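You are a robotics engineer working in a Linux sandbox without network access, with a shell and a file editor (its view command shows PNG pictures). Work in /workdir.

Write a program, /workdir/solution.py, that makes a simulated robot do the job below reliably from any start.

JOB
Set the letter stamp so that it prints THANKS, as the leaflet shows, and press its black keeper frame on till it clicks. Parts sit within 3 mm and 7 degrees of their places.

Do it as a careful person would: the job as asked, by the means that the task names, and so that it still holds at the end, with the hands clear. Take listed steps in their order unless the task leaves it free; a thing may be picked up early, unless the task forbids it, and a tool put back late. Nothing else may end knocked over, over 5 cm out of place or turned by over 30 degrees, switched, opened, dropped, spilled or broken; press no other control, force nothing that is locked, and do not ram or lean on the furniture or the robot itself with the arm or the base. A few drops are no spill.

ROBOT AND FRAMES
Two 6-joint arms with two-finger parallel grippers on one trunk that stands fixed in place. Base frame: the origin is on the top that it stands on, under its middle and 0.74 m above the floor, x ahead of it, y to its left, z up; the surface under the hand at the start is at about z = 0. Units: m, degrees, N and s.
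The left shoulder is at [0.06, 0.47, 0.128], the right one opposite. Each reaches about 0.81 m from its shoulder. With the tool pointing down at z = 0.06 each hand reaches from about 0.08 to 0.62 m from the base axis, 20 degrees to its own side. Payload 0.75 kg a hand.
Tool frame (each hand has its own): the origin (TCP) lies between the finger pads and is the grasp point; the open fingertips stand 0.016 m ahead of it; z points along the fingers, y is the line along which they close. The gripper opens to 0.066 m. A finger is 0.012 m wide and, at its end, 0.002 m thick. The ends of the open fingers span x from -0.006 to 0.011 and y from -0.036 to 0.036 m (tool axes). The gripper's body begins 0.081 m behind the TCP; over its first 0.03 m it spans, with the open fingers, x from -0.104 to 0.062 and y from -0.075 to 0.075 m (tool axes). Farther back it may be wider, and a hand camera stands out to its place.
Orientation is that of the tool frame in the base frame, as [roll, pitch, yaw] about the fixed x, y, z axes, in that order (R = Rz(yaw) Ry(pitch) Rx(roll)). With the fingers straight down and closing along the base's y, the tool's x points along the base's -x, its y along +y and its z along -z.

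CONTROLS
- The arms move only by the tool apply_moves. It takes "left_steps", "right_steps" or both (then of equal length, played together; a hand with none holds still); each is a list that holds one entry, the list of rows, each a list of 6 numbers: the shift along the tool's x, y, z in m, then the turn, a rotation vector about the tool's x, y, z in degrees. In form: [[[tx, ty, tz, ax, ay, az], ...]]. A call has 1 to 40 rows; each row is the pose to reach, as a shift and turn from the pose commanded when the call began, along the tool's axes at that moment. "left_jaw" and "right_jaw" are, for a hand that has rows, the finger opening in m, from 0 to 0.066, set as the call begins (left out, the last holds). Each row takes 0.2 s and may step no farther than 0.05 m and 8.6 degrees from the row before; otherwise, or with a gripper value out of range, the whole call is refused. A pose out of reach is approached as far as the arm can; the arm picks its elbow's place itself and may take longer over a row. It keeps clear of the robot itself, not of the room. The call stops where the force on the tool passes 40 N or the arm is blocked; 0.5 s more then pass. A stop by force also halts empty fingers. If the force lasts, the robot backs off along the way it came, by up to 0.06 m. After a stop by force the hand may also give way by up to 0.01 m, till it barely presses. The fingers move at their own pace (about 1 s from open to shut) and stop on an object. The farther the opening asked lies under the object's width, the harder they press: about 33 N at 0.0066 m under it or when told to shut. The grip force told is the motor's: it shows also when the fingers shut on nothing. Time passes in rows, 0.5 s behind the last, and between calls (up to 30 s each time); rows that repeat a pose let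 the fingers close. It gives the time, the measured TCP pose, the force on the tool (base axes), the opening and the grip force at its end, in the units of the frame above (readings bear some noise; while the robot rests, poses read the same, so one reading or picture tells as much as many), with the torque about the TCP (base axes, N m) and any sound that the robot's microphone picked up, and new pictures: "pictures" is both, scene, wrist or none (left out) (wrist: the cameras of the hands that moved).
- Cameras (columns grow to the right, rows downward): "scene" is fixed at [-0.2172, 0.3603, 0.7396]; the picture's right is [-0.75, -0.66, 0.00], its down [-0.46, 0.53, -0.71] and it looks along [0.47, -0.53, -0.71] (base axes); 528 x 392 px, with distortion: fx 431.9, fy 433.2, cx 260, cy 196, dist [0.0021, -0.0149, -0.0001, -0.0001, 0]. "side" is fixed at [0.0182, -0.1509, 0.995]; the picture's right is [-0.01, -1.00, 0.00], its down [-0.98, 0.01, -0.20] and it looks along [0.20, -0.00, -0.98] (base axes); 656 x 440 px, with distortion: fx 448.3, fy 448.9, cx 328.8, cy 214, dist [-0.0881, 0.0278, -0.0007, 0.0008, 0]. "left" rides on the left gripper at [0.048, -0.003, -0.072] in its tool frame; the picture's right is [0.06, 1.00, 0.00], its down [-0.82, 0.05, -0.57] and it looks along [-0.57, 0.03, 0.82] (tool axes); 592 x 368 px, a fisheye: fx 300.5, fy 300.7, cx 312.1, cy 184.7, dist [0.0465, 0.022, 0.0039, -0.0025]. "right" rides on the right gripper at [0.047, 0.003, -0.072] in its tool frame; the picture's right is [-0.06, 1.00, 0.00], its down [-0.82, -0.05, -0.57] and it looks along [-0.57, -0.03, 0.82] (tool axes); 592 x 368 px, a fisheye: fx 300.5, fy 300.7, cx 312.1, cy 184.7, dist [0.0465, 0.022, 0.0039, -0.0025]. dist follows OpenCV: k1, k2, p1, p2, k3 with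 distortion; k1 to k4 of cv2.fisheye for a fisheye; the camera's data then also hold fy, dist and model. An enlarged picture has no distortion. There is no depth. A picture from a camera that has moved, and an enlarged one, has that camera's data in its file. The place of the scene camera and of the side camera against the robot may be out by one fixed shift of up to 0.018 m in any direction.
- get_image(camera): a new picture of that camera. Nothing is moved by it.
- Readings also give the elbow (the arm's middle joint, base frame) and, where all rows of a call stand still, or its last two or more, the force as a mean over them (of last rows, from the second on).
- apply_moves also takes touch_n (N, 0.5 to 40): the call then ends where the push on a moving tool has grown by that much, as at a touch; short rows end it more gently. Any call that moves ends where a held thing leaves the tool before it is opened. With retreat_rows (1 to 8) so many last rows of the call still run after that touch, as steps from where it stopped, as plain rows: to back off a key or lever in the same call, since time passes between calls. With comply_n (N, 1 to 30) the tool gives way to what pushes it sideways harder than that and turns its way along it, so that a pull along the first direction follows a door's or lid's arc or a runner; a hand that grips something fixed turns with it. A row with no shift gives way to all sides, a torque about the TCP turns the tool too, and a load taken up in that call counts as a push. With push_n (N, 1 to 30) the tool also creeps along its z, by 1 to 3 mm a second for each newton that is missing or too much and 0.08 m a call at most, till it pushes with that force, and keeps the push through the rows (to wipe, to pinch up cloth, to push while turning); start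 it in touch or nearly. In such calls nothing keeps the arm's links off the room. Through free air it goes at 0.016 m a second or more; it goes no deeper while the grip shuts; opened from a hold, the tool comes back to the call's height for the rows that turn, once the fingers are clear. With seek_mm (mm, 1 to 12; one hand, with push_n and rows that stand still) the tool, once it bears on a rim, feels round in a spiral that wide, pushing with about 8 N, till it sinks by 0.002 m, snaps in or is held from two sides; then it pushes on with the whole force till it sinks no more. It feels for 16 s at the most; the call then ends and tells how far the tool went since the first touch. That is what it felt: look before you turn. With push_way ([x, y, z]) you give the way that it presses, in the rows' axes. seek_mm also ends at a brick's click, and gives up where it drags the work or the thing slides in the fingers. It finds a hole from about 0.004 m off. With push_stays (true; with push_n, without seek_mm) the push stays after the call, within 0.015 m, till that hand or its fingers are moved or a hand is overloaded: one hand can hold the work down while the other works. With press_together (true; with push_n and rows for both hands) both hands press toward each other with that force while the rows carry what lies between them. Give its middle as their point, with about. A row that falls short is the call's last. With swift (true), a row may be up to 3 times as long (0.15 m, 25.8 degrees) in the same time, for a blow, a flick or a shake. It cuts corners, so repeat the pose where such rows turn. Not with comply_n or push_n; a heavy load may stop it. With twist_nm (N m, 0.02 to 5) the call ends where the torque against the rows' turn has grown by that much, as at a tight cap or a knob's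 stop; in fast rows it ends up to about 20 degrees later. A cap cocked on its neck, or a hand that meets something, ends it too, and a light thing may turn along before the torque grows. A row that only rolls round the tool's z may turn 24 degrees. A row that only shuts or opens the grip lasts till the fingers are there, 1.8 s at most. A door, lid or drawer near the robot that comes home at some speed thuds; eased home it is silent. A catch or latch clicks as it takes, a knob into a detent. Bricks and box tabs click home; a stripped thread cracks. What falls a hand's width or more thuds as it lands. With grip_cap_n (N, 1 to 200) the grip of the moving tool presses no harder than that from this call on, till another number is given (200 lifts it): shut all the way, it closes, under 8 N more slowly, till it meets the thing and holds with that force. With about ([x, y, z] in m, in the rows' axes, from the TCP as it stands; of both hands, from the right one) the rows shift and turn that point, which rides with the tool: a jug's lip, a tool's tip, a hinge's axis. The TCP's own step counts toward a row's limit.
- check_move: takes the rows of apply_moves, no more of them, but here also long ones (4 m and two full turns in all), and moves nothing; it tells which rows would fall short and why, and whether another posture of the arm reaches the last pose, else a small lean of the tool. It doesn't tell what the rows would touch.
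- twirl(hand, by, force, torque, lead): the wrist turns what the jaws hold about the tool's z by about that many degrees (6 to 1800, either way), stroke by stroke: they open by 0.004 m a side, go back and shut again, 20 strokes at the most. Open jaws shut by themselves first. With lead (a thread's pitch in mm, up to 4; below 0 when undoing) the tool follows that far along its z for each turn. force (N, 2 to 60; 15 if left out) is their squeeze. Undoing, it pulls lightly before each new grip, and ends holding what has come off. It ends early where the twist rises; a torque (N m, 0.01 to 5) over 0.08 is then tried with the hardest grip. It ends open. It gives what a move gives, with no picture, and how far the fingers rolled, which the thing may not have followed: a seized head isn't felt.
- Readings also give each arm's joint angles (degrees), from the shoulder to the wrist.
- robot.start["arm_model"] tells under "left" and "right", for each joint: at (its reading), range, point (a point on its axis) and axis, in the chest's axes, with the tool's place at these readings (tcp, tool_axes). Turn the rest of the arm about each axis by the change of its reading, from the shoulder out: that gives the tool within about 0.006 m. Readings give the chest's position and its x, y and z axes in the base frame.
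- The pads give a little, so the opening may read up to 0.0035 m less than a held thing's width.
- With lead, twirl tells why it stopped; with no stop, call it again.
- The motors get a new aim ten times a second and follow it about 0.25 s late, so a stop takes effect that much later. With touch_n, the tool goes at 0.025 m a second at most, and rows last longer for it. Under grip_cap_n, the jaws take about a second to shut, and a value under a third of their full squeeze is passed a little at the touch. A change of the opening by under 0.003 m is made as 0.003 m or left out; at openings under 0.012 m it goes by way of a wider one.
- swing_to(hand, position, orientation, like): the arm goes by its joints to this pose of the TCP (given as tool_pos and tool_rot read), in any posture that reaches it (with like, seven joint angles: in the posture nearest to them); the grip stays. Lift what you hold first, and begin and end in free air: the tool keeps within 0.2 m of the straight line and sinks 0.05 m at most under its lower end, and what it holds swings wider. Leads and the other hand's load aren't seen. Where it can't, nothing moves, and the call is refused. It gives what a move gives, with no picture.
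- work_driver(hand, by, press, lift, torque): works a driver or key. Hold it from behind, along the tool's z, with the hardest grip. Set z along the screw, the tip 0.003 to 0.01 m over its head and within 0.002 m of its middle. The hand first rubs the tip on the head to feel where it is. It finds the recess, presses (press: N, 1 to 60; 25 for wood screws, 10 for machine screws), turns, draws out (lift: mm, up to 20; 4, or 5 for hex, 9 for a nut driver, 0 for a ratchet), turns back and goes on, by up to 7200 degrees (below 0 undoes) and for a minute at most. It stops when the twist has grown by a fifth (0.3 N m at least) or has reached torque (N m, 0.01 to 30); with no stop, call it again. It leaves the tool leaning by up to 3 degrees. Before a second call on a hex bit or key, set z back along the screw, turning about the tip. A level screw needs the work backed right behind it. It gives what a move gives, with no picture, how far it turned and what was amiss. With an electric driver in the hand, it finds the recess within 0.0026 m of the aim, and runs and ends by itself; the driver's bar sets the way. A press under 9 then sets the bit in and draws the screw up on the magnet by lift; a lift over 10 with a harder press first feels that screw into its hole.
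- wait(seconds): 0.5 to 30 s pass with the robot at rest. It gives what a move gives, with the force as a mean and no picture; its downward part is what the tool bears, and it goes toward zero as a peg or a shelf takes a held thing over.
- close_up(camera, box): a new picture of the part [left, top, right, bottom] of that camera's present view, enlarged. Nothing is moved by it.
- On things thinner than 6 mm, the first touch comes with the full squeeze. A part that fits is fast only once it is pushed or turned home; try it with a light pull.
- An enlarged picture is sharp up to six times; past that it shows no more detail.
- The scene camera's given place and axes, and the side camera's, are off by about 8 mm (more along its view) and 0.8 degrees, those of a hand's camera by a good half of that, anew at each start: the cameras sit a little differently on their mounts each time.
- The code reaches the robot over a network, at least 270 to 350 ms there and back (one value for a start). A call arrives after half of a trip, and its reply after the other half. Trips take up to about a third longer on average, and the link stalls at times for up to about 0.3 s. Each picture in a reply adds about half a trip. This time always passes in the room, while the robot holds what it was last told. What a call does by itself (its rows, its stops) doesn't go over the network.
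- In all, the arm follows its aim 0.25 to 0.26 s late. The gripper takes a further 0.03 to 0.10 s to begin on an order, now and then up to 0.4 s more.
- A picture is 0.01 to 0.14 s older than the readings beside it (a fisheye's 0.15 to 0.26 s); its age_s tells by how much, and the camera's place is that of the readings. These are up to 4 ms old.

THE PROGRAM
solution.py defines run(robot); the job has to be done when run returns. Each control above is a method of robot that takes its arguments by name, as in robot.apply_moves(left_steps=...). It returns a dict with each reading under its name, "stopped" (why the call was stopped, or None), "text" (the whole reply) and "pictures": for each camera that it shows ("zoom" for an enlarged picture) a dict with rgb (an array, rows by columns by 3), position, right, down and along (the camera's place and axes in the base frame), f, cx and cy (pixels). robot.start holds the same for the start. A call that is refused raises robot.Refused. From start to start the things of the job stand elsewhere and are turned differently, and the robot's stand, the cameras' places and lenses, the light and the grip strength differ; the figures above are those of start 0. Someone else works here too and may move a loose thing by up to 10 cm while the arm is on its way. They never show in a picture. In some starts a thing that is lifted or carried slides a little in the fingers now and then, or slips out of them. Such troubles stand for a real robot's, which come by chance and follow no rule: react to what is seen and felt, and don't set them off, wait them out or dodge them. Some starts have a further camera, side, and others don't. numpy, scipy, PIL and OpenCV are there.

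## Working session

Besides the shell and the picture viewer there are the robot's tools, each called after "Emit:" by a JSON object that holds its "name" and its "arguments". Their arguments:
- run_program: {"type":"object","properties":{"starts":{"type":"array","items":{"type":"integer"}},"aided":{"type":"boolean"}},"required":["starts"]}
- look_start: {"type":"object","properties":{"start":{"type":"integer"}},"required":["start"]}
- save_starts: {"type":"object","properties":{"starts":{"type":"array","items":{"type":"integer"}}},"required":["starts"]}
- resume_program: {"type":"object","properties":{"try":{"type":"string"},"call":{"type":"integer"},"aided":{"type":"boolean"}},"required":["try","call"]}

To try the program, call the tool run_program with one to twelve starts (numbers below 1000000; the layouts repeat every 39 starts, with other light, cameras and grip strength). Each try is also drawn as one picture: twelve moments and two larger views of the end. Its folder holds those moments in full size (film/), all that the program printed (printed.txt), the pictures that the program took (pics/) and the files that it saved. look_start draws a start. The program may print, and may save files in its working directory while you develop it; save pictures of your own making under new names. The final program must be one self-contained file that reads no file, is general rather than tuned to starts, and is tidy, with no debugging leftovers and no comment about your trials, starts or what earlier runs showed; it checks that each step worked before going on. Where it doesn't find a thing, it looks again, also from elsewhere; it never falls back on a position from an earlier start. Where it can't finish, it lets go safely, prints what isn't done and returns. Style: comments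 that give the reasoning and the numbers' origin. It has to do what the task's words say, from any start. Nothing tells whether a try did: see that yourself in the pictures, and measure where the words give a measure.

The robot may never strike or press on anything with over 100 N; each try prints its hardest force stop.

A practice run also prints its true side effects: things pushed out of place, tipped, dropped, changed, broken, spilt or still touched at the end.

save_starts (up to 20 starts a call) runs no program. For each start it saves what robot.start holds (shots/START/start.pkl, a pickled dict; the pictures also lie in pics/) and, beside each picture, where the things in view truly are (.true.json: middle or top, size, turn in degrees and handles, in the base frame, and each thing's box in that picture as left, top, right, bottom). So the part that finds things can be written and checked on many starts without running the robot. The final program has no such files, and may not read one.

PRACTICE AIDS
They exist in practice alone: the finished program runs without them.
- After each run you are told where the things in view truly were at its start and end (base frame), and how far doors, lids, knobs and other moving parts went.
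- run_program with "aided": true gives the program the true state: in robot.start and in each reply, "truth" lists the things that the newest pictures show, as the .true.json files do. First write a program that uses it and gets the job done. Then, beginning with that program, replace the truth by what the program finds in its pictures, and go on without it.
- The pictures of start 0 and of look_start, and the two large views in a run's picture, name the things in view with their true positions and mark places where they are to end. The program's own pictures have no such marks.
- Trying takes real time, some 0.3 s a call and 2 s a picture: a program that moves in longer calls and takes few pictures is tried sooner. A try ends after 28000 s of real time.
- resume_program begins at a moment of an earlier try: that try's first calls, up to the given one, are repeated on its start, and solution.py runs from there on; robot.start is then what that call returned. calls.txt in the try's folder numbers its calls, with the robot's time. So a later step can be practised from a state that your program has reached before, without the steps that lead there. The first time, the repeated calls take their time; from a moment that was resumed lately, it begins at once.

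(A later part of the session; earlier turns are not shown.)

```bash
cd /workdir; cat src/30_sight.py src/40_belief.py
```

```text
# ---------------------------------------------------------------- fitting a shape to a picture

class View:
    """A picture of a hand camera. Plain pictures are fisheye and enlarged ones pinhole;
    both have the camera's own axes: x right, y down, z along."""

    def __init__(self, hand, picture, joints, width, held=()):
        self.hand, self.lens, self.joints, self.width, self.held = hand, picture, joints, width, list(held)
        self.rgb = picture["rgb"].astype(np.float32)
        self.smooth = cv2.GaussianBlur(self.rgb, (0, 0), 0.8)

    def project(self, points):
        lens, depth = self.lens, np.maximum(points[..., 2], 1e-4)
        scale = 1 / depth
        if lens.get("model") == "fisheye":
            off = np.maximum(norm(points[..., :2]), 1e-9)
            angle = np.arctan2(off, depth)
            scale = angle * np.polyval(np.r_[lens["dist"][::-1], 1], angle ** 2) / off
        return points[..., :2] * scale[..., None] * [lens["f"], lens.get("fy", lens["f"])] + [lens["cx"], lens["cy"]]

    def contains(self, pixels, margin=1):
        return ((pixels > margin) & (pixels < np.array(self.rgb.shape[1::-1]) - 1 - margin)).all(-1)

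    def sample(self, image, pixels):
        return cv2.remap(image, pixels.astype(np.float32), None, cv2.INTER_LINEAR, borderMode=cv2.BORDER_REPLICATE)


def hidden(points, scene):
    """Which points (camera frame) lie behind a solid of the scene, a list of (shape, pose)."""
    out = np.zeros(len(points), bool)
    for shape, T in scene:
        eye = inverse(T)[:3, 3]
        rays = points @ T[:3, :3]
        for planes in shape.solids:
            rate = planes[:, :3] @ rays.T
            share = -(planes[:, :3] @ eye + planes[:, 3])[:, None] / np.where(rate == 0, 1e-12, rate)
            enters = np.where(rate < 0, share, 0).max(0)
            leaves = np.where(rate < 0, 1, share).min(0)
            out |= enters < np.minimum(leaves, 1)
    return out


class Outline:
    """The edges of a shape that show in a view when it has the pose T in the camera's frame."""

    def __init__(self, view, shape, T, scene):
        points, along, outward = (shape.edges[:, k:k + 3] for k in (0, 3, 6))
        here = apply(T, points)
        pixels = view.project(here)
        shown = view.contains(pixels, 4) & ~hidden(here, [(shape, T)])
        shown &= shape.edges[:, 10] * ((inverse(T)[:3, 3] - points) * outward).sum(1) <= 0
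        for way in (-1, 1):      # an edge right beside another thing's outline would be mistaken for it
            shown &= ~hidden(apply(T, points + way * 0.8 * MM * (outward + along)), scene)
        points, along, outward, here = points[shown], along[shown], outward[shown], here[shown]
        self.view, self.pixels, self.contrast = view, pixels[shown], shape.edges[shown, 9]
        # How a point's picture moves as the point moves along the shape's axes.
        flow = np.stack([view.project(here + 1e-5 * axis) - self.pixels for axis in T[:3, :3].T], -1) / 1e-5
        self.along = np.einsum("nij,nj->ni", flow, along)
        self.along /= norm(self.along)[:, None] + 1e-9
        self.across = self.along[:, ::-1] * [1, -1]
        gain = np.einsum("ni,nij->nj", self.across, flow)
        side = np.where((gain * outward).sum(1) < 0, -1, 1)[:, None]
        self.across, gain = self.across * side, gain * side
        self.slope = np.c_[gain, np.cross(points, gain)]      # pixels outward for a twist of the shape
        self.scale = view.lens["f"] / norm(T[:3, 3])          # pixels a metre

    def strengths(self, reach):
        """Colour change a pixel across each edge, every half pixel from -reach to reach."""
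        steps = np.arange(-2 * reach - 1, 2 * reach + 2)[None, :, None] / 2
        line = self.pixels[:, None] + steps * self.across[:, None]
        colours = np.mean([self.view.sample(self.view.smooth, line + k * self.along[:, None]) for k in (-2, 0, 2)], 0)
        change = colours[:, 2:] - colours[:, :-2]
        return norm(change) * (self.contrast[:, None] * change.sum(2) <= 0)

    def offsets(self, reach):
        """How far outward the picture's edge lies from each predicted one; nan where there is none."""
        strength = self.strengths(reach)
        steps = np.arange(-2 * reach, 2 * reach + 1) / 2
        peak = np.zeros_like(strength)
        peak[:, 1:-1] = (strength[:, 1:-1] >= np.maximum(strength[:, :-2], strength[:, 2:])) * strength[:, 1:-1]
        best = np.clip((np.sqrt(peak) * np.exp(-0.5 * (steps / reach) ** 2)).argmax(1), 1, len(steps) - 2)
        rows = np.arange(len(best))
        before, top, after = (strength[rows, best + k] for k in (-1, 0, 1))
        found = peak[rows, best] > FAINTEST_EDGE
        return np.where(found, steps[best] + 0.25 * (before - after) / np.minimum(before - 2 * top + after, -1e-6), np.nan)


FAINTEST_EDGE = 2.5      # grey levels a pixel; the grain reaches about 2 after smoothing


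def best_guess(outline, spread):
    """The likeliest twist, given its covariance spread and how strong the edges are that it lays the outline on.
    The best of many draws are each refined by ever closer draws round them."""
    root = np.linalg.cholesky(spread + 1e-12 * np.eye(6))
    draws, slope = np.random.default_rng(0).standard_normal((5000, 6)), outline.slope @ root
    reach = int(np.clip(3.5 * norm(slope).max(), 3, 90))
    strength = np.sqrt(np.minimum(outline.strengths(reach), 30))

    def merit(tried, blur):
        table = cv2.GaussianBlur(strength, (0, 0), sigmaX=blur + 0.5, sigmaY=0.01)
        columns = np.clip(np.rint(2 * (tried @ slope.T + reach)).astype(int), 0, 4 * reach)
        return table[np.arange(len(table)), columns].sum(-1) / 3 - (tried ** 2).sum(-1) / 2

    best = 1.3 * draws[np.argsort(-merit(1.3 * draws, reach / 8))[:12]]
    for size, blur in ((0.4, reach / 16), (0.2, reach / 32), (0.08, 0), (0.03, 0)):
        tried = best[:, None] + size * draws[:300]
        best = tried[np.arange(len(best)), merit(tried, blur).argmax(1)]
    return root @ best[merit(best, 0).argmax()]


# share: how many of the edges agree; surprise: the chi-square of the pose against what was expected
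Fit = namedtuple("Fit", "pose information pull surprise share")
NO_FIT = Fit(None, None, None, np.inf, 0.0)
TOO_SURPRISING = 40      # for 6 degrees of freedom


def align(view, shape, expected, spread, scene):
    """Lay a shape's edges on the picture's. Its pose in the camera's frame is expected with the covariance spread."""
    outline = Outline(view, shape, expected, scene)
    if len(outline.pixels) < 12:
        return NO_FIT
    T = expected @ from_twist(best_guess(outline, spread))
    prior = np.linalg.inv(spread + 1e-12 * np.eye(6))
    for millimetres in (1.2, 0.7, 0.4):
        outline = Outline(view, shape, T, scene)
        if len(outline.pixels) < 12:
            return NO_FIT
        offsets = outline.offsets(int(np.ceil(1.5 + millimetres * MM * outline.scale)))
        found = np.isfinite(offsets)
        slope, offsets = outline.slope[found], offsets[found]
        noise = np.hypot(0.4, 0.15 * MM * outline.scale)
        away, step = to_twist(inverse(expected) @ T), np.zeros(6)
        for lenience in (3, 2, 1, 1):
            # Neighbouring points share their errors, so each counts for a third.
            weights = 1 / (3 * noise ** 2 + 3 * ((offsets - slope @ step) / lenience) ** 2)
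            information = slope.T @ (slope * weights[:, None])
            step = np.linalg.solve(information + prior, slope.T @ (weights * offsets) - prior @ away)
        T = T @ from_twist(step)
    away = to_twist(inverse(expected) @ T)
    surprise, share = away @ prior @ away, (abs(offsets - slope @ step) < 2 * noise).sum() / len(found)
    return Fit(T, information, prior @ away, surprise, share) if surprise < TOO_SURPRISING else NO_FIT


def spread_of(shift, height, tilt, turn):
    """Covariance of a twist from its standard deviations, in millimetres and degrees."""
    return np.diag(np.array([shift * MM, shift * MM, height * MM, tilt * DEG, tilt * DEG, turn * DEG]) ** 2)


# ---------------------------------------------------------------- what the robot believes

class Belief:
    """A Kalman filter over each arm's joint errors, each hand camera's seat and each thing's pose.

    The hands truly lie degrees off their readings. Every sighting of a thing that stands level on
    the table tells how far, so the filter calibrates the arms while it tracks the things."""

    JOINT_ERROR = np.array([1, 1, 1, 3, 3, 3]) * DEG      # before any sighting; mostly in the wrist
    DRIFT = 0.12 * DEG                                    # its change over a radian of travel
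    CAMERA_ERROR = spread_of(3, 5, 0.35, 0.35)
    # How a thing slides between the pads, in the tool's axes: along them, and about the line that joins them.
    SLIDE = np.diag(np.array([4 * MM, 0.4 * MM, 4 * MM, 0.8 * DEG, 8 * DEG, 0.8 * DEG]) ** 2)

    def __init__(self):
        self.slots, self.things, self.joints, self.widths = {}, {}, {}, {}
        self.state, self.spread = np.zeros(0), np.zeros((0, 0))
        self.fallen = set()      # the blocks that must be stood up on the table before their letters can be read
        self.start_over()

    def start_over(self):
        """Forget all things and all certainty, but keep the arms' errors as the best guess."""
        self.things, errors = {}, self.state.copy()
        for hand in HANDS:
            self.restart(hand, np.diag(self.JOINT_ERROR ** 2))
            self.restart(hand + " camera", self.CAMERA_ERROR)
        self.state[:len(errors)] = errors

    def restart(self, name, spread):
        if name not in self.slots:
            self.slots[name] = slice(len(self.state), len(self.state) + 6)
            self.state, self.spread = np.pad(self.state, (0, 6)), np.pad(self.spread, (0, 6))
        slot = self.slots[name]
        self.state[slot], self.spread[slot], self.spread[:, slot] = 0, 0, 0
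        self.spread[slot, slot] = spread

    def loosen(self, name, spread):
        self.spread[self.slots[name], self.slots[name]] += spread

    def place(self, name, T, spread, carrier=None):
        """Put a thing at the pose T (base frame), from now on riding with a hand or another thing."""
        self.things[name] = (carrier, inverse(self.pose(carrier)) @ T)
        self.restart(name, spread)

    def carrier(self, name):
        return self.things[name][0] if name in self.things else None

    def moved(self, hand, joints, width):
        travel = abs(joints - self.joints.get(hand, joints)).sum()
        self.joints[hand], self.widths[hand] = joints, width
        known = np.diag(self.spread)[self.slots[hand]] < self.JOINT_ERROR ** 2
        self.loosen(hand, np.diag(known * (self.DRIFT ** 2 * travel + (0.02 * DEG) ** 2)))

    def joint_errors(self, hand):
        return self.state[self.slots[hand]]

    def pose(self, name, view=None, state=None):
        """The pose in the base frame of a hand's tool, a camera or a thing; now, or as in a view."""
        if name is None:
            return np.eye(4)
        own = (self.state if state is None else state)[self.slots[name]]
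        if name in HANDS:
            return tool_pose(name, (view.joints if view and view.hand == name else self.joints[name]) + own)
        hand = name.split()[0]
        carrier, seat = self.things.get(name) or (hand, CAMERA[hand])
        return self.pose(carrier, view, state) @ seat @ from_twist(own)

    def camera(self, view, state=None):
        return self.pose(view.hand + " camera", view, state)

    def seen_from(self, view, name, state=None):
        return inverse(self.camera(view, state)) @ self.pose(name, view, state)

    def miss(self, view, name, seen, state):
        """The twist from a pose in a view to where a state has the thing, and its change with the state."""
        def twist(state):
            return to_twist(inverse(seen) @ self.seen_from(view, name, state))
        involved, link = {view.hand, view.hand + " camera"}, name
        while link is not None:
            involved.add(link)
            link = self.carrier(link)
        miss, slopes = twist(state), np.zeros((6, len(state)))
        for link in involved:
            for k in range(len(state))[self.slots[link]]:
                nudged = state.copy()
                nudged[k] += 1e-6
                slopes[:, k] = (twist(nudged) - miss) / 1e-6
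        return miss, slopes

    def shape(self, name, view):
        if name == "mount":
            return mount_shape("".join(letter for letter in WORD if self.carrier(letter) == name))
        if name in HANDS:
            return fingers_shape(round(view.width / MM, 1))
        if name in self.fallen:
            return FALLEN
        return HELD[name] if self.carrier(name) in HANDS else SHAPES[name]

    def scene(self, view, name):
        """The fingers and the things near the named one, which may hide parts of it."""
        here = self.pose(name, view)[:3, 3]
        near = [n for n in self.things if norm(self.pose(n, view)[:3, 3] - here) < 0.15]
        others = [n for n in near if n != name and not (name == "mount" and n in WORD and self.carrier(n) == name)]
        fingers = [(self.shape(view.hand, view), self.seen_from(view, view.hand))]
        return [] if name in HANDS else fingers + [(SHAPES[n], self.seen_from(view, n)) for n in others]

    def fit(self, view, name, slack=0):
        """Fit a thing (or, by a hand's name, its fingers) in a view; slack adds to the covariance of its pose."""
        expected = self.seen_from(view, name)
        slopes = self.miss(view, name, expected, self.state)[1]
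        return align(view, self.shape(name, view), expected, slopes @ self.spread @ slopes.T + slack, self.scene(view, name))

    def bearing(self, view, name, seen):
        """What a letter spotted from afar (camera's frame) tells: the ray to its face and, roughly, its turn."""
        face = np.array([0, 0, BLOCK_TOP - MM])
        ray = face - inverse(seen)[:3, 3]
        sideways = np.linalg.svd(ray[None])[2][1:] / (0.5 * MM + 0.002 * norm(ray))
        rows = np.vstack([np.c_[sideways, np.cross(face, sideways)], np.eye(6)[5] / (5 * DEG)])
        miss, slopes = self.miss(view, name, seen, self.state)
        prior = np.linalg.inv(slopes @ self.spread @ slopes.T + 1e-12 * np.eye(6))
        left = np.linalg.solve(prior + rows.T @ rows, prior @ miss)
        return Fit(seen, rows.T @ rows, np.zeros(6), miss @ prior @ (miss - left), 1.0)

    def absorb(self, view, name, fit):
        state, unit = self.state, np.eye(len(self.state))
        for _ in range(3):      # relinearised, as the first corrections are several degrees
            miss, slopes = self.miss(view, name, fit.pose, state)
            miss = miss - slopes @ (state - self.state)
            spread = np.linalg.solve(unit + self.spread @ slopes.T @ fit.information @ slopes, self.spread)
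            state = self.state + spread @ slopes.T @ (fit.pull - fit.information @ miss)
        self.state, self.spread = state, (spread + spread.T) / 2

    def observe(self, view, name, least=0.6):
        """Fit a thing in a view and, if at least that share of its edges agrees, believe it."""
        fit = self.fit(view, name)
        if fit.share >= least:
            self.absorb(view, name, fit)
        return fit.share >= least

    def observe_held(self, view, name):
        """The same for a held thing, which may have slid. An edge is easily laid on its
        neighbour, so the thing is sought within ever wider bounds and the best fit is taken."""
        pads = inverse(self.pose(name)) @ self.pose(view.hand) @ pose(*PAD)
        turn = pads[:3, :3]
        to_thing = np.block([[turn, np.cross(pads[:3, 3], turn.T).T], [0 * turn, turn]])
        sliding = to_thing @ self.SLIDE @ to_thing.T
        self.loosen(name, spread_of(0.3, 0.3, 0.7, 0.3))
        expected, fit = self.seen_from(view, name), self.fit(view, name)
        tries = [(self.fit(view, name, slack), slack) for slack in np.geomspace(0.2, 1.6, 14)[:, None, None] ** 2 * sliding]

        def merit(fit):      # a wide search always finds a few more edges, so each millimetre of slide has its price
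            return fit.share and fit.share - 0.01 * norm(fit.pose[:3, 3] - expected[:3, 3]) / MM

        wide, slack = max(tries, key=lambda tried: merit(tried[0]))
        debug("hold", "%.2f %.0f > %.2f" % (fit.share, fit.surprise, wide.share), quiet=fit.share > .7 and wide.share < fit.share + .1)
        if merit(wide) > merit(fit) + (0.1 if name == "keeper" else 0.02):      # the keeper's windows fill with the letters' edges
            self.loosen(name, slack)
            fit = wide
        if fit.share >= 0.55:
            self.absorb(view, name, fit)
        return fit.share >= 0.55
```

```bash
cd /workdir; cat src/50_search.py src/55_fallen.py src/60_room.py
```

```text
# ---------------------------------------------------------------- searching pictures from above

class Plan:
    """A level grid in the base frame; rows run along y and columns along x."""

    def __init__(self, low, high, cell):
        self.low, self.cell = np.array(low, float), cell
        self.grid = np.stack(np.meshgrid(*(np.arange(a, b, cell) for a, b in zip(low, high))), -1)

    def index(self, places):
        cells = np.rint((np.asarray(places)[..., :2] - self.low) / self.cell).astype(int)
        return np.clip(cells[..., 1], 0, self.grid.shape[0] - 1), np.clip(cells[..., 0], 0, self.grid.shape[1] - 1)

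    def look(self, belief, view, z):
        """A view laid on the plane at height z, and how steeply (a cosine, 0 if unseen) it sees each cell."""
        camera = belief.camera(view)
        points = apply(inverse(camera), np.dstack([self.grid, np.full(self.grid.shape[:2], z)]))
        pixels = view.project(points)
        steepness = (camera[2, 3] - z) / norm(points) * view.contains(pixels) * (points[..., 2] > 0.01)
        return view.sample(view.smooth, pixels), steepness * (view.sample(hand_cover(belief, view), pixels) < 0.01)

    def mosaic(self, belief, views, z, feature):
        """feature(image, seen) of the view that sees each cell most steeply, and which cells are seen at all."""
        best, out = np.full(self.grid.shape[:2], 0.5), None
        for view in views:
            image, steepness = self.look(belief, view, z)
            values, steepness = feature(image, steepness > 0.5), cv2.erode(steepness, np.ones((3, 3)))
            out = np.zeros_like(values) if out is None else out
            out[steepness > best] = values[steepness > best]
            best = np.maximum(best, steepness)
        return out, best > 0.5


def hand_cover(belief, view):
    """The part of a picture that the fingers and what they hold cover."""
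    cover = np.zeros(view.rgb.shape[:2], np.float32)
    for name in [view.hand] + view.held:
        T = belief.seen_from(view, name)
        for corners in belief.shape(name, view).corners:
            # The lens bends straight edges, so each solid is drawn from a mesh of small triangles.
            for triangle in ConvexHull(corners).simplices:
                pixels = view.project(apply(T, MESH @ corners[triangle]))
                cv2.fillPoly(cover, [np.rint(np.clip(pixels, -3000, 3000)).astype(np.int32)], 1)
    return cv2.dilate(cover, np.ones((7, 7)))


MESH = np.vstack([np.linspace(a, b, 8) for a, b in zip(np.eye(3), np.roll(np.eye(3), -1, 0))])


def peaks(score, apart, least, most):
    """Rows and columns of a map's highest local peaks."""
    found = np.argwhere((score >= cv2.dilate(score, np.ones((apart, apart)))) & (score > least))
    return found[np.argsort(-score[tuple(found.T)])[:most]]


def letter_bank():
    """Every letter's face at every 5 degrees and a pixel a millimetre, ready for normalised correlation."""
    faces, masks, labels = [], [], []
    for letter in STROKES:
        face, mask = np.full((250, 250), 0.3, np.float32), np.zeros((250, 250), np.float32)
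        face[35:215, 55:195], mask[25:225, 45:205] = 1, 1
        face = cv2.GaussianBlur(face - 0.8 * ink(letter, 2.8), (0, 0), 11)      # as bold and blurred as from afar
        for degrees in range(0, 360, 5):
            turn = cv2.getRotationMatrix2D((124.5, 124.5), -degrees, 1)
            small, inside = (cv2.resize(cv2.warpAffine(image, turn, (250, 250)), (25, 25), interpolation=cv2.INTER_AREA).ravel()
                             for image in (face, mask))
            inside = inside > 0.5
            small = (small - small[inside].mean()) * inside
            faces.append(small / norm(small))
            masks.append(inside)
            labels.append((letter, degrees * DEG))
    return np.array(faces), np.array(masks[:72], np.float32), labels


FACES, FACE_MASKS, FACE_LABELS = letter_bank()


def likenesses(patches):
    """Correlation of flattened patches with each of FACES."""
    variance = patches ** 2 @ FACE_MASKS.T - (patches @ FACE_MASKS.T) ** 2 / FACE_MASKS.sum(1)
    return patches @ FACES.T / np.tile(np.sqrt(np.maximum(variance, 1)), len(STROKES))


def shows_letter(view, T, letter):
    """Whether the block fitted at T (camera's frame) bears that letter, the right way up."""
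    face = np.dstack([*np.mgrid[-12:13, -12:13][::-1] * MM, np.full((25, 25), (PLATE_TOP + BLOCK_TOP) / 2)])
    likeness = likenesses(view.sample(view.smooth, view.project(apply(T, face))).min(2).reshape(1, -1))[0]
    return likeness[FACE_LABELS.index((letter, 0))] > max(likeness.max() - 0.06, 0.4)


def find_letters(belief, view):
    """The upright blocks in a view, as (likeness, letter, pose in the camera's frame), best first."""
    camera = belief.camera(view)
    height = camera[2, 3] - PLATE_TOP
    plan = Plan(camera[:2, 3] - 1.2 * height, camera[:2, 3] + 1.2 * height, MM)
    image, steepness = plan.look(belief, view, (PLATE_TOP + BLOCK_TOP) / 2)
    white = image.min(2)
    usable = cv2.erode((steepness > 0.62).astype(np.uint8), np.ones((17, 17)), borderValue=0)
    usable[:16], usable[-16:], usable[:, :16], usable[:, -16:] = 0, 0, 0, 0
    plates = cv2.morphologyEx(white, cv2.MORPH_CLOSE, np.ones((5, 5)))
    blobs = (cv2.GaussianBlur(plates, (0, 0), 5) - cv2.GaussianBlur(plates, (0, 0), 12)) * usable
    found = []
    for row, column in peaks(blobs, 15, 3, 40):
        patches = np.lib.stride_tricks.sliding_window_view(white[row - 16:row + 17, column - 16:column + 17], (25, 25))
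        likeness = likenesses(patches.reshape(81, -1))
        shift, face = np.unravel_index(likeness.argmax(), likeness.shape)
        letter, yaw = FACE_LABELS[face]
        place = plan.grid[row + shift // 9 - 4, column + shift % 9 - 4]
        found.append((likeness.max(), letter, inverse(camera) @ pose(*place, 0, yaw)))
    return sorted((f for f in found if f[0] > MAYBE), key=lambda f: -f[0])


# Likenesses: faces seen steeply reach 0.85 and more. From aslant they fall to 0.7, where one letter
# may pass for another (up to 0.8) and so may the leaflet's drawings (up to 0.75).
MAYBE, LIKELY, SURE = 0.72, 0.8, 0.85


TABLE = Plan((-0.02, -0.5), (0.64, 0.5), 2 * MM)


def shades(image, seen):
    """The logarithms of the colours, counted from the table's, which fills most of a view."""
    shade = np.log(image + 5)
    return shade - np.median(shade[seen], 0)


def unlike_table(shade):
    """Whether a colour differs from the table's apart from its brightness. The table's
    own stay under 0.08 in this measure, shadows included; grey things show 0.17 and more."""
    return norm(shade - shade.mean(-1, keepdims=True)) > 0.12


def is_maple(shade):
    """Maple is both brighter and redder than the keeper: 1 to 1.6 in this measure against -0.4 to 0.25."""
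    return np.median(2 * shade[:, 0] - shade[:, 2]) > 0.6


def edge_ways(image, _):
    """The way across each cell's edge as cosine and sine of twice its angle, so that it is the same
    whichever side is brighter. Its length goes from 0 on the plain table to 1 on any clear edge."""
    shade = np.log(image + 12)
    dx, dy = (cv2.Sobel(shade, -1, *order) / 8 for order in ((1, 0), (0, 1)))
    return np.dstack([(dx ** 2 - dy ** 2).sum(2), (2 * dx * dy).sum(2)]) / ((dx ** 2 + dy ** 2).sum(2)[..., None] + 0.06 ** 2)


def find_bar(belief, views, name):
    """The pose of the mount or the keeper, or None. The keeper may lie on its cradle, the table, the mount or the letters."""
    bottoms = [0] if name == "mount" else [KEEPER_REST, 0, MOUNT_TOP, MOUNT_TOP - POCKET_DEPTH + BLOCK_TOP]
    found = [bar for bottom in bottoms for bar in bars_at(belief, views, name, bottom)]
    return max(found, key=lambda bar: bar[0])[1] if found else None


def bars_at(belief, views, name, bottom):
    """Scores and poses of bars with six openings and bare table round them, unlike their drawings
    in the leaflet. Only the mount is maple."""
    edges = SHAPES[name].edges[SHAPES[name].edges[:, 2] > SHAPES[name].edges[:, 2].max() - 0.1 * MM]
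    ways, shade = (TABLE.mosaic(belief, views, bottom + edges[0, 2], feature)[0] for feature in (edge_ways, shades))
    ways = cv2.split(cv2.GaussianBlur(ways, (0, 0), 0.7))
    yaws, scores = np.arange(0, 180, 3) * DEG, []
    for yaw in yaws:
        groups = []      # the rails' edges and the rungs' edges must both be there
        for group, across in ((abs(edges[:, 3]) > 0.5, yaw + np.pi / 2), (abs(edges[:, 3]) < 0.5, yaw)):
            cells = np.rint(apply(pose(yaw=yaw), edges[group, :3]) / TABLE.cell).astype(int) + 45
            kernel = np.zeros((91, 91), np.float32)
            np.add.at(kernel, (cells[:, 1], cells[:, 0]), 1 / group.sum())
            field = ways[0] * float(np.cos(2 * across)) + ways[1] * float(np.sin(2 * across))
            groups.append(np.maximum(cv2.filter2D(field, -1, kernel, borderType=cv2.BORDER_CONSTANT), 0))
        scores.append(np.sqrt(groups[0] * groups[1]))
    score, which = np.max(scores, 0), np.argmax(scores, 0)
    for cell in map(tuple, peaks(score, 31, 0.3, 8)):
        T = pose(*TABLE.grid[cell], bottom, yaws[which[cell]])
        rails, beside = (shade[TABLE.index(apply(T, [(x * MM, s * y * MM, 0) for x in range(-70, 71, 5) for s in (-1, 1)]))]
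                         for y in (16, 42))
        if unlike_table(beside).mean() < 0.7 and is_maple(rails) == (name == "mount"):
            yield score[cell], T


# ---------------------------------------------------------------- blocks that have fallen

# Each block's hue, how far that strays (degrees) and its least saturation under glare, all in white light.
# Maple lies between orange and yellow, at hues of 28 to 38; the blue table's saturation stays under 0.39.
COLOURS = {"T": (0, 12, 0.3), "H": (20.5, 7.5, 0.42), "A": (51, 11, 0.35), "N": (120, 38, 0.25), "K": (222, 14, 0.44), "S": (267, 20, 0.3)}
TABLE_COLOUR = np.array([0.67, 0.81, 1], np.float32)
BLOCK_MIDDLE = np.array([0, 0, 13 * MM])
SMALLEST_PATCH = 120      # square millimetres; a block's narrow side has 400, a brass pin 40


def table_colour(belief, view, clutter):
    image, steepness = TABLE.look(belief, view, 0)
    return np.median(image[(steepness > 0.5) & (clutter == 0)], 0)


def coloured(image, table, letter):
    """The largest patch of a block's colour in an image; the table's colour there tells the light."""
    hue, saturation, value = cv2.split(cv2.cvtColor(image / table * TABLE_COLOUR, cv2.COLOR_RGB2HSV))
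    middle, stray, least = COLOURS[letter]
    mask = (abs((hue - middle + 180) % 360 - 180) < stray) & (saturation > least) & (value > 0.15)
    labels = cv2.connectedComponents(cv2.medianBlur(mask.astype(np.uint8), 3))[1]
    return labels == 1 + np.bincount(labels.ravel(), minlength=2)[1:].argmax()


def find_colour(belief, view, clutter, letter):
    """Roughly where a view shows a block's colour, or None."""
    image, steepness = TABLE.look(belief, view, 0.02)
    usable = (steepness > 0.6) & (clutter <= LOW_CLUTTER)
    patch = coloured(image * usable[..., None], table_colour(belief, view, clutter), letter)
    return TABLE.grid[patch].mean(0) if patch.sum() * (TABLE.cell / MM) ** 2 > SMALLEST_PATCH else None


def crossing(eyes, rays):
    """The point that is nearest to some lines of sight."""
    across = [np.eye(3) - np.outer(ray, ray) / (ray @ ray) for ray in rays]
    return np.linalg.lstsq(np.vstack(across), np.hstack([A @ eye for A, eye in zip(across, eyes)]), rcond=None)[0]


def fit_faces(belief, views, letter):
    """The pose of a block that stands upright at any height, or None unless three views show its letter."""
    faces = []
    for view in views:
        camera = belief.camera(view)
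        faces += [(camera[:3, 3], camera @ seen) for _, which, seen in find_letters(belief, view) if which == letter][:1]
    if len(faces) < 3:
        return None
    face = np.array([0, 0, BLOCK_TOP - MM])
    return pose(*crossing([eye for eye, _ in faces], [apply(T, face) - eye for eye, T in faces]) - face, yaw_of(faces[0][1]))


def fit_colour(belief, patches):
    """The pose in which a block best covers its patches of colour in some enlarged views, and their overlap."""
    eyes, rays, seen = [], [], []
    for view, patch in patches:
        camera, lens, middle = belief.camera(view), view.lens, np.argwhere(patch).mean(0)[::-1]
        pixels = middle + np.mgrid[-10:11, -10:11].reshape(2, -1).T * 2 * MM * lens["f"] / camera[2, 3]
        eyes.append(camera[:3, 3])
        rays.append(np.c_[(pixels - [lens["cx"], lens["cy"]]) / lens["f"], np.ones(len(pixels))] @ camera[:3, :3].T)
        seen.append(view.sample(patch.astype(np.float32), pixels[None])[0] > 0.5)
    eyes, rays, seen = np.array(eyes), np.array(rays, np.float32), np.array(seen)
    middle = crossing(eyes, rays.mean(1))

    def overlap(T):
        eye, ray = apply(inverse(T), eyes).astype(np.float32).T[..., None], (rays @ T[:3, :3].astype(np.float32)).transpose(2, 0, 1)
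        depths = []      # at which each ray meets the flange, the body and the face
        for corners in FALLEN.corners:
            low, high = ((f(corners, 0).astype(np.float32)[:, None, None] - eye) / ray for f in (np.min, np.max))
            enters, leaves = np.minimum(low, high).max(0), np.maximum(low, high).min(0)
            depths.append(np.where(enters < leaves, enters, np.inf))
        shown = np.minimum(depths[0], depths[1]) < depths[2]
        return (shown & seen).sum() / (shown | seen).sum()

    draws, centred = np.random.default_rng(0), pose(*-BLOCK_MIDDLE)
    best = [pose(*middle) @ from_twist([0, 0, 0, *turn]) @ centred for turn in Rotation.random(1500, draws).as_rotvec()]
    for keep, size in ((24, 1), (16, 0.7), (8, 0.5), (4, 0.3), (2, 0.15)):
        sizes = size * np.repeat([2 * MM, 9 * DEG], 3)
        best = [max([T] + [T @ inverse(centred) @ from_twist(twist) @ centred for twist in draws.standard_normal((60, 6)) * sizes], key=overlap)
                for T in sorted(best, key=overlap)[-keep:]]
    return max(((T, overlap(T)) for T in best), key=lambda fit: fit[1])


# ---------------------------------------------------------------- what is in the way

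LEAFLET_RISE, LEAFLET_TOP = 2.0, 0.27      # it leans back by 27 degrees
TALL_CLUTTER, LOW_CLUTTER = 0.145, 0.032   # the chalkboard's height; and a block's, which is more than a ball's
TRUNK_RADIUS = 0.032                       # a pole 0.021 m in radius, and a margin


def survey_clutter(belief, views):
    """How high the things that are not part of the job stand over each cell of the table."""
    shade, seen = TABLE.mosaic(belief, views, 0, shades)
    covered = seen & unlike_table(shade) & (grown(heights_of(belief, belief.things), 0.016) == 0)
    covered = cv2.morphologyEx(covered.astype(np.uint8), cv2.MORPH_OPEN, np.ones((5, 5)))
    heights = np.zeros(covered.shape, np.float32)
    # Nothing can be set down on the keeper's cradle or on the robot's flat feet.
    heights[heights_of(belief, ["keeper"]) > 0] = 0.003
    for middle, radius in (((0, 0), 0.06), (SHOULDER["left"][:2], 0.13), (SHOULDER["right"][:2], 0.13)):
        away = norm(TABLE.grid - middle)
        heights[away < radius - 0.015], covered[away < radius + 0.01] = 0.02, 0
    count, labels = cv2.connectedComponents(covered)
    for label in range(1, count):
        part = labels == label
        places = TABLE.grid[part]
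        if np.ptp(places[:, 1]) > 0.3:
            rows = np.flatnonzero(part.any(1))
            front = TABLE.grid[rows, part[rows].argmax(1)].astype(np.float32)
            dx, dy, x, y = cv2.fitLine(front, cv2.DIST_WELSCH, 0.003, 1e-4, 1e-3).ravel()
            behind = (TABLE.grid - (x, y)) @ np.array([dy, -dx]) * np.sign(dy)
            beside = (TABLE.grid - (x, y)) @ np.array([dx, dy])
            part = (beside > beside[part].min()) & (beside < beside[part].max())
            heights = np.maximum(heights, np.clip(behind * LEAFLET_RISE, 0, LEAFLET_TOP) * part)
        else:
            heights[part] = TALL_CLUTTER if len(places) * TABLE.cell ** 2 > 0.045 ** 2 else LOW_CLUTTER
    return grown(heights.astype(np.float32), 0.008)


def carved(clutter, belief, view):
    """The clutter, cut down from above for as long as a view shows bare table through its top."""
    shade = np.log(view.smooth + 5) - np.log(table_colour(belief, view, clutter) + 5)
    bare = (hand_cover(belief, view) == 0) & ~unlike_table(shade)
    bare, clutter = cv2.erode(bare.astype(np.float32), np.ones((5, 5))), clutter.copy()
    for z in np.arange(LEAFLET_TOP, -0.005, -0.01):
        points = apply(inverse(belief.camera(view)), np.dstack([TABLE.grid, np.full(clutter.shape, z)]))
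        pixels = view.project(points)
        free = (view.sample(bare, pixels) > 0.99) & view.contains(pixels) & (points[..., 2] > 0.03)
        clutter[free & (clutter > z) & (clutter < z + 0.011)] = max(z, 0)
    return clutter


def grown(heights, margin):
    size = 2 * int(round(margin / TABLE.cell)) + 1
    return cv2.dilate(heights, cv2.getStructuringElement(cv2.MORPH_ELLIPSE, (size, size)))


def heights_of(belief, names):
    heights = np.zeros(TABLE.grid.shape[:2], np.float32)
    solids = [apply(belief.pose(name), corners) for name in names for corners in SHAPES[name].corners]
    for corners in sorted(solids, key=lambda c: c[:, 2].max()):
        outline = cv2.convexHull(np.rint((corners[:, :2] - TABLE.low) / TABLE.cell * 8).astype(np.int32))
        cv2.fillConvexPoly(heights, outline, float(corners[:, 2].max()), shift=3)
    return heights


@lru_cache(maxsize=None)
def hand_points(opening):
    """Points over the fingers at an opening, the gripper's body and the wrist, in the tool's frame."""
    points = []
    for back in (0, 6, 12, 18, 26, 36, 50, 70):
        for x in np.linspace(-0.3 - 0.36 * back, 9.5 + 0.2 * back, 4):
            points += [(x, s * (opening / MM / 2 + y), 15.5 - back) for s in (-1, 1) for y in (0.1 * back, 2.2 + 0.42 * back)]
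    # The body is a cross: the fingers' rail along y and a bracket along -x, on a hub that bears the camera.
    points += [(x, y, z) for x in (-17, 0, 17) for y in np.linspace(-75, 75, 11) for z in (-81, -111)]
    points += [(x, y, z) for x in np.linspace(-104, 62, 12) for y in (-20, 0, 20) for z in (-81, -111)]
    points += [(62 * np.cos(a), 62 * np.sin(a), z) for a in np.arange(24) * 15 * DEG for z in (-81, -111, -150, -200)]
    points += [(x, y, -65) for x in (35, 65) for y in (-22, 0, 22)]      # the camera
    return np.array(points) * MM


class Obstacles:
    """The clutter and all but some of the job's things, to judge tool poses against."""

    def __init__(self, belief, clutter, without=()):
        self.belief = belief
        standing = [name for name in belief.things if name not in without and belief.carrier(name) not in (*without, *HANDS)]
        self.heights = np.maximum(clutter, heights_of(belief, standing))
        self.near, self.wide = grown(self.heights, 0.002), grown(self.heights, 0.008)

    def gap(self, points, heights):
        return (points[:, 2] - heights[TABLE.index(points)]).min()

    def margins(self, hand, T, points):
        """The room left to each joint's end, the trunk and the wall; 1 or more is comfortable, below 0 impossible."""
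        q = joints_for(hand, T) - self.belief.joint_errors(hand)
        joints = np.minimum(q - JOINT_MIN, JOINT_MAX - q) / (np.array([10, 10, 30, 20, 15, 10]) * DEG)
        # Reaching close in, the upper arm leans back. It would meet the wall beside the robot at 0.29.
        lean_back = np.sin(q[1]) * np.sin(q[0]) * np.sign(SHOULDER[hand][1])
        return np.r_[joints, (norm(points[:, :2]).min() - TRUNK_RADIUS) / 0.03, (0.25 - lean_back) / 0.1]

    def strain(self, hand, T, opening):
        """How awkward a pose near the table is, with the way down to it; infinite if it can't be taken."""
        points, hover = apply(T, hand_points(opening)), at_height(T, max(T[2, 3], TRAVEL_HEIGHT))
        margins = self.margins(hand, T, points)
        if margins.min() < 0 or self.gap(points, self.near) < 0.5 * MM or lean_of(T) > MOST_LEAN:
            return np.inf
        margins = np.minimum(margins, self.margins(hand, hover, points))
        if margins.min() < 0:
            return np.inf
        # A nearly stretched arm is soft and lands millimetres off, so the elbow counts most.
        cramp = np.maximum(1 - margins, 0) ** 2 @ [1, 1, 8, 1, 1, 1, 1, 1]
        return cramp + (self.gap(points, self.wide) < 0.5 * MM) + (lean_of(T) / (25 * DEG)) ** 2

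    def route(self, hand, start, goal, carried):
        """Corners of the lowest clear way between two tool poses, or None. carried: points riding with the tool."""
        middle = joints_for(hand, start) / 2 + joints_for(hand, goal) / 2
        side = np.sign(SHOULDER[hand][1])
        detour = pose(0.27, 0.15 * side, 0, -side * 57 * DEG - middle[5]) @ DOWN      # free of wall, trunk and leaflet
        lowest = max(TRAVEL_HEIGHT, min(start[2, 3], goal[2, 3]))
        for z in lowest + np.array([0, 0.04, 0.08, 0.13]):
            for via in ([], [detour]):
                corners = [at_height(start, max(z, start[2, 3]))] + [at_height(T, z) for T in via] + [at_height(goal, max(z, goal[2, 3]))]
                way = [T for a, b in zip(corners, corners[1:]) for T in path_between(hand, a, b)]
                if all(self.passable(hand, T, carried) for T in way[:-1]):
                    return corners + [goal]
        return None

    def passable(self, hand, T, carried):
        points = apply(T, carried)
        margins = np.delete(self.margins(hand, T, points), 2)      # an arm at full stretch just passes farther in
        return margins.min() > -0.15 and self.gap(points, self.wide) > 0


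MOST_LEAN = 57 * DEG      # of the tool: its camera then still clears the table by a centimetre
TRAVEL_HEIGHT = 0.09      # of the TCP: whatever hangs from it then clears the set stamp by 14 mm
```

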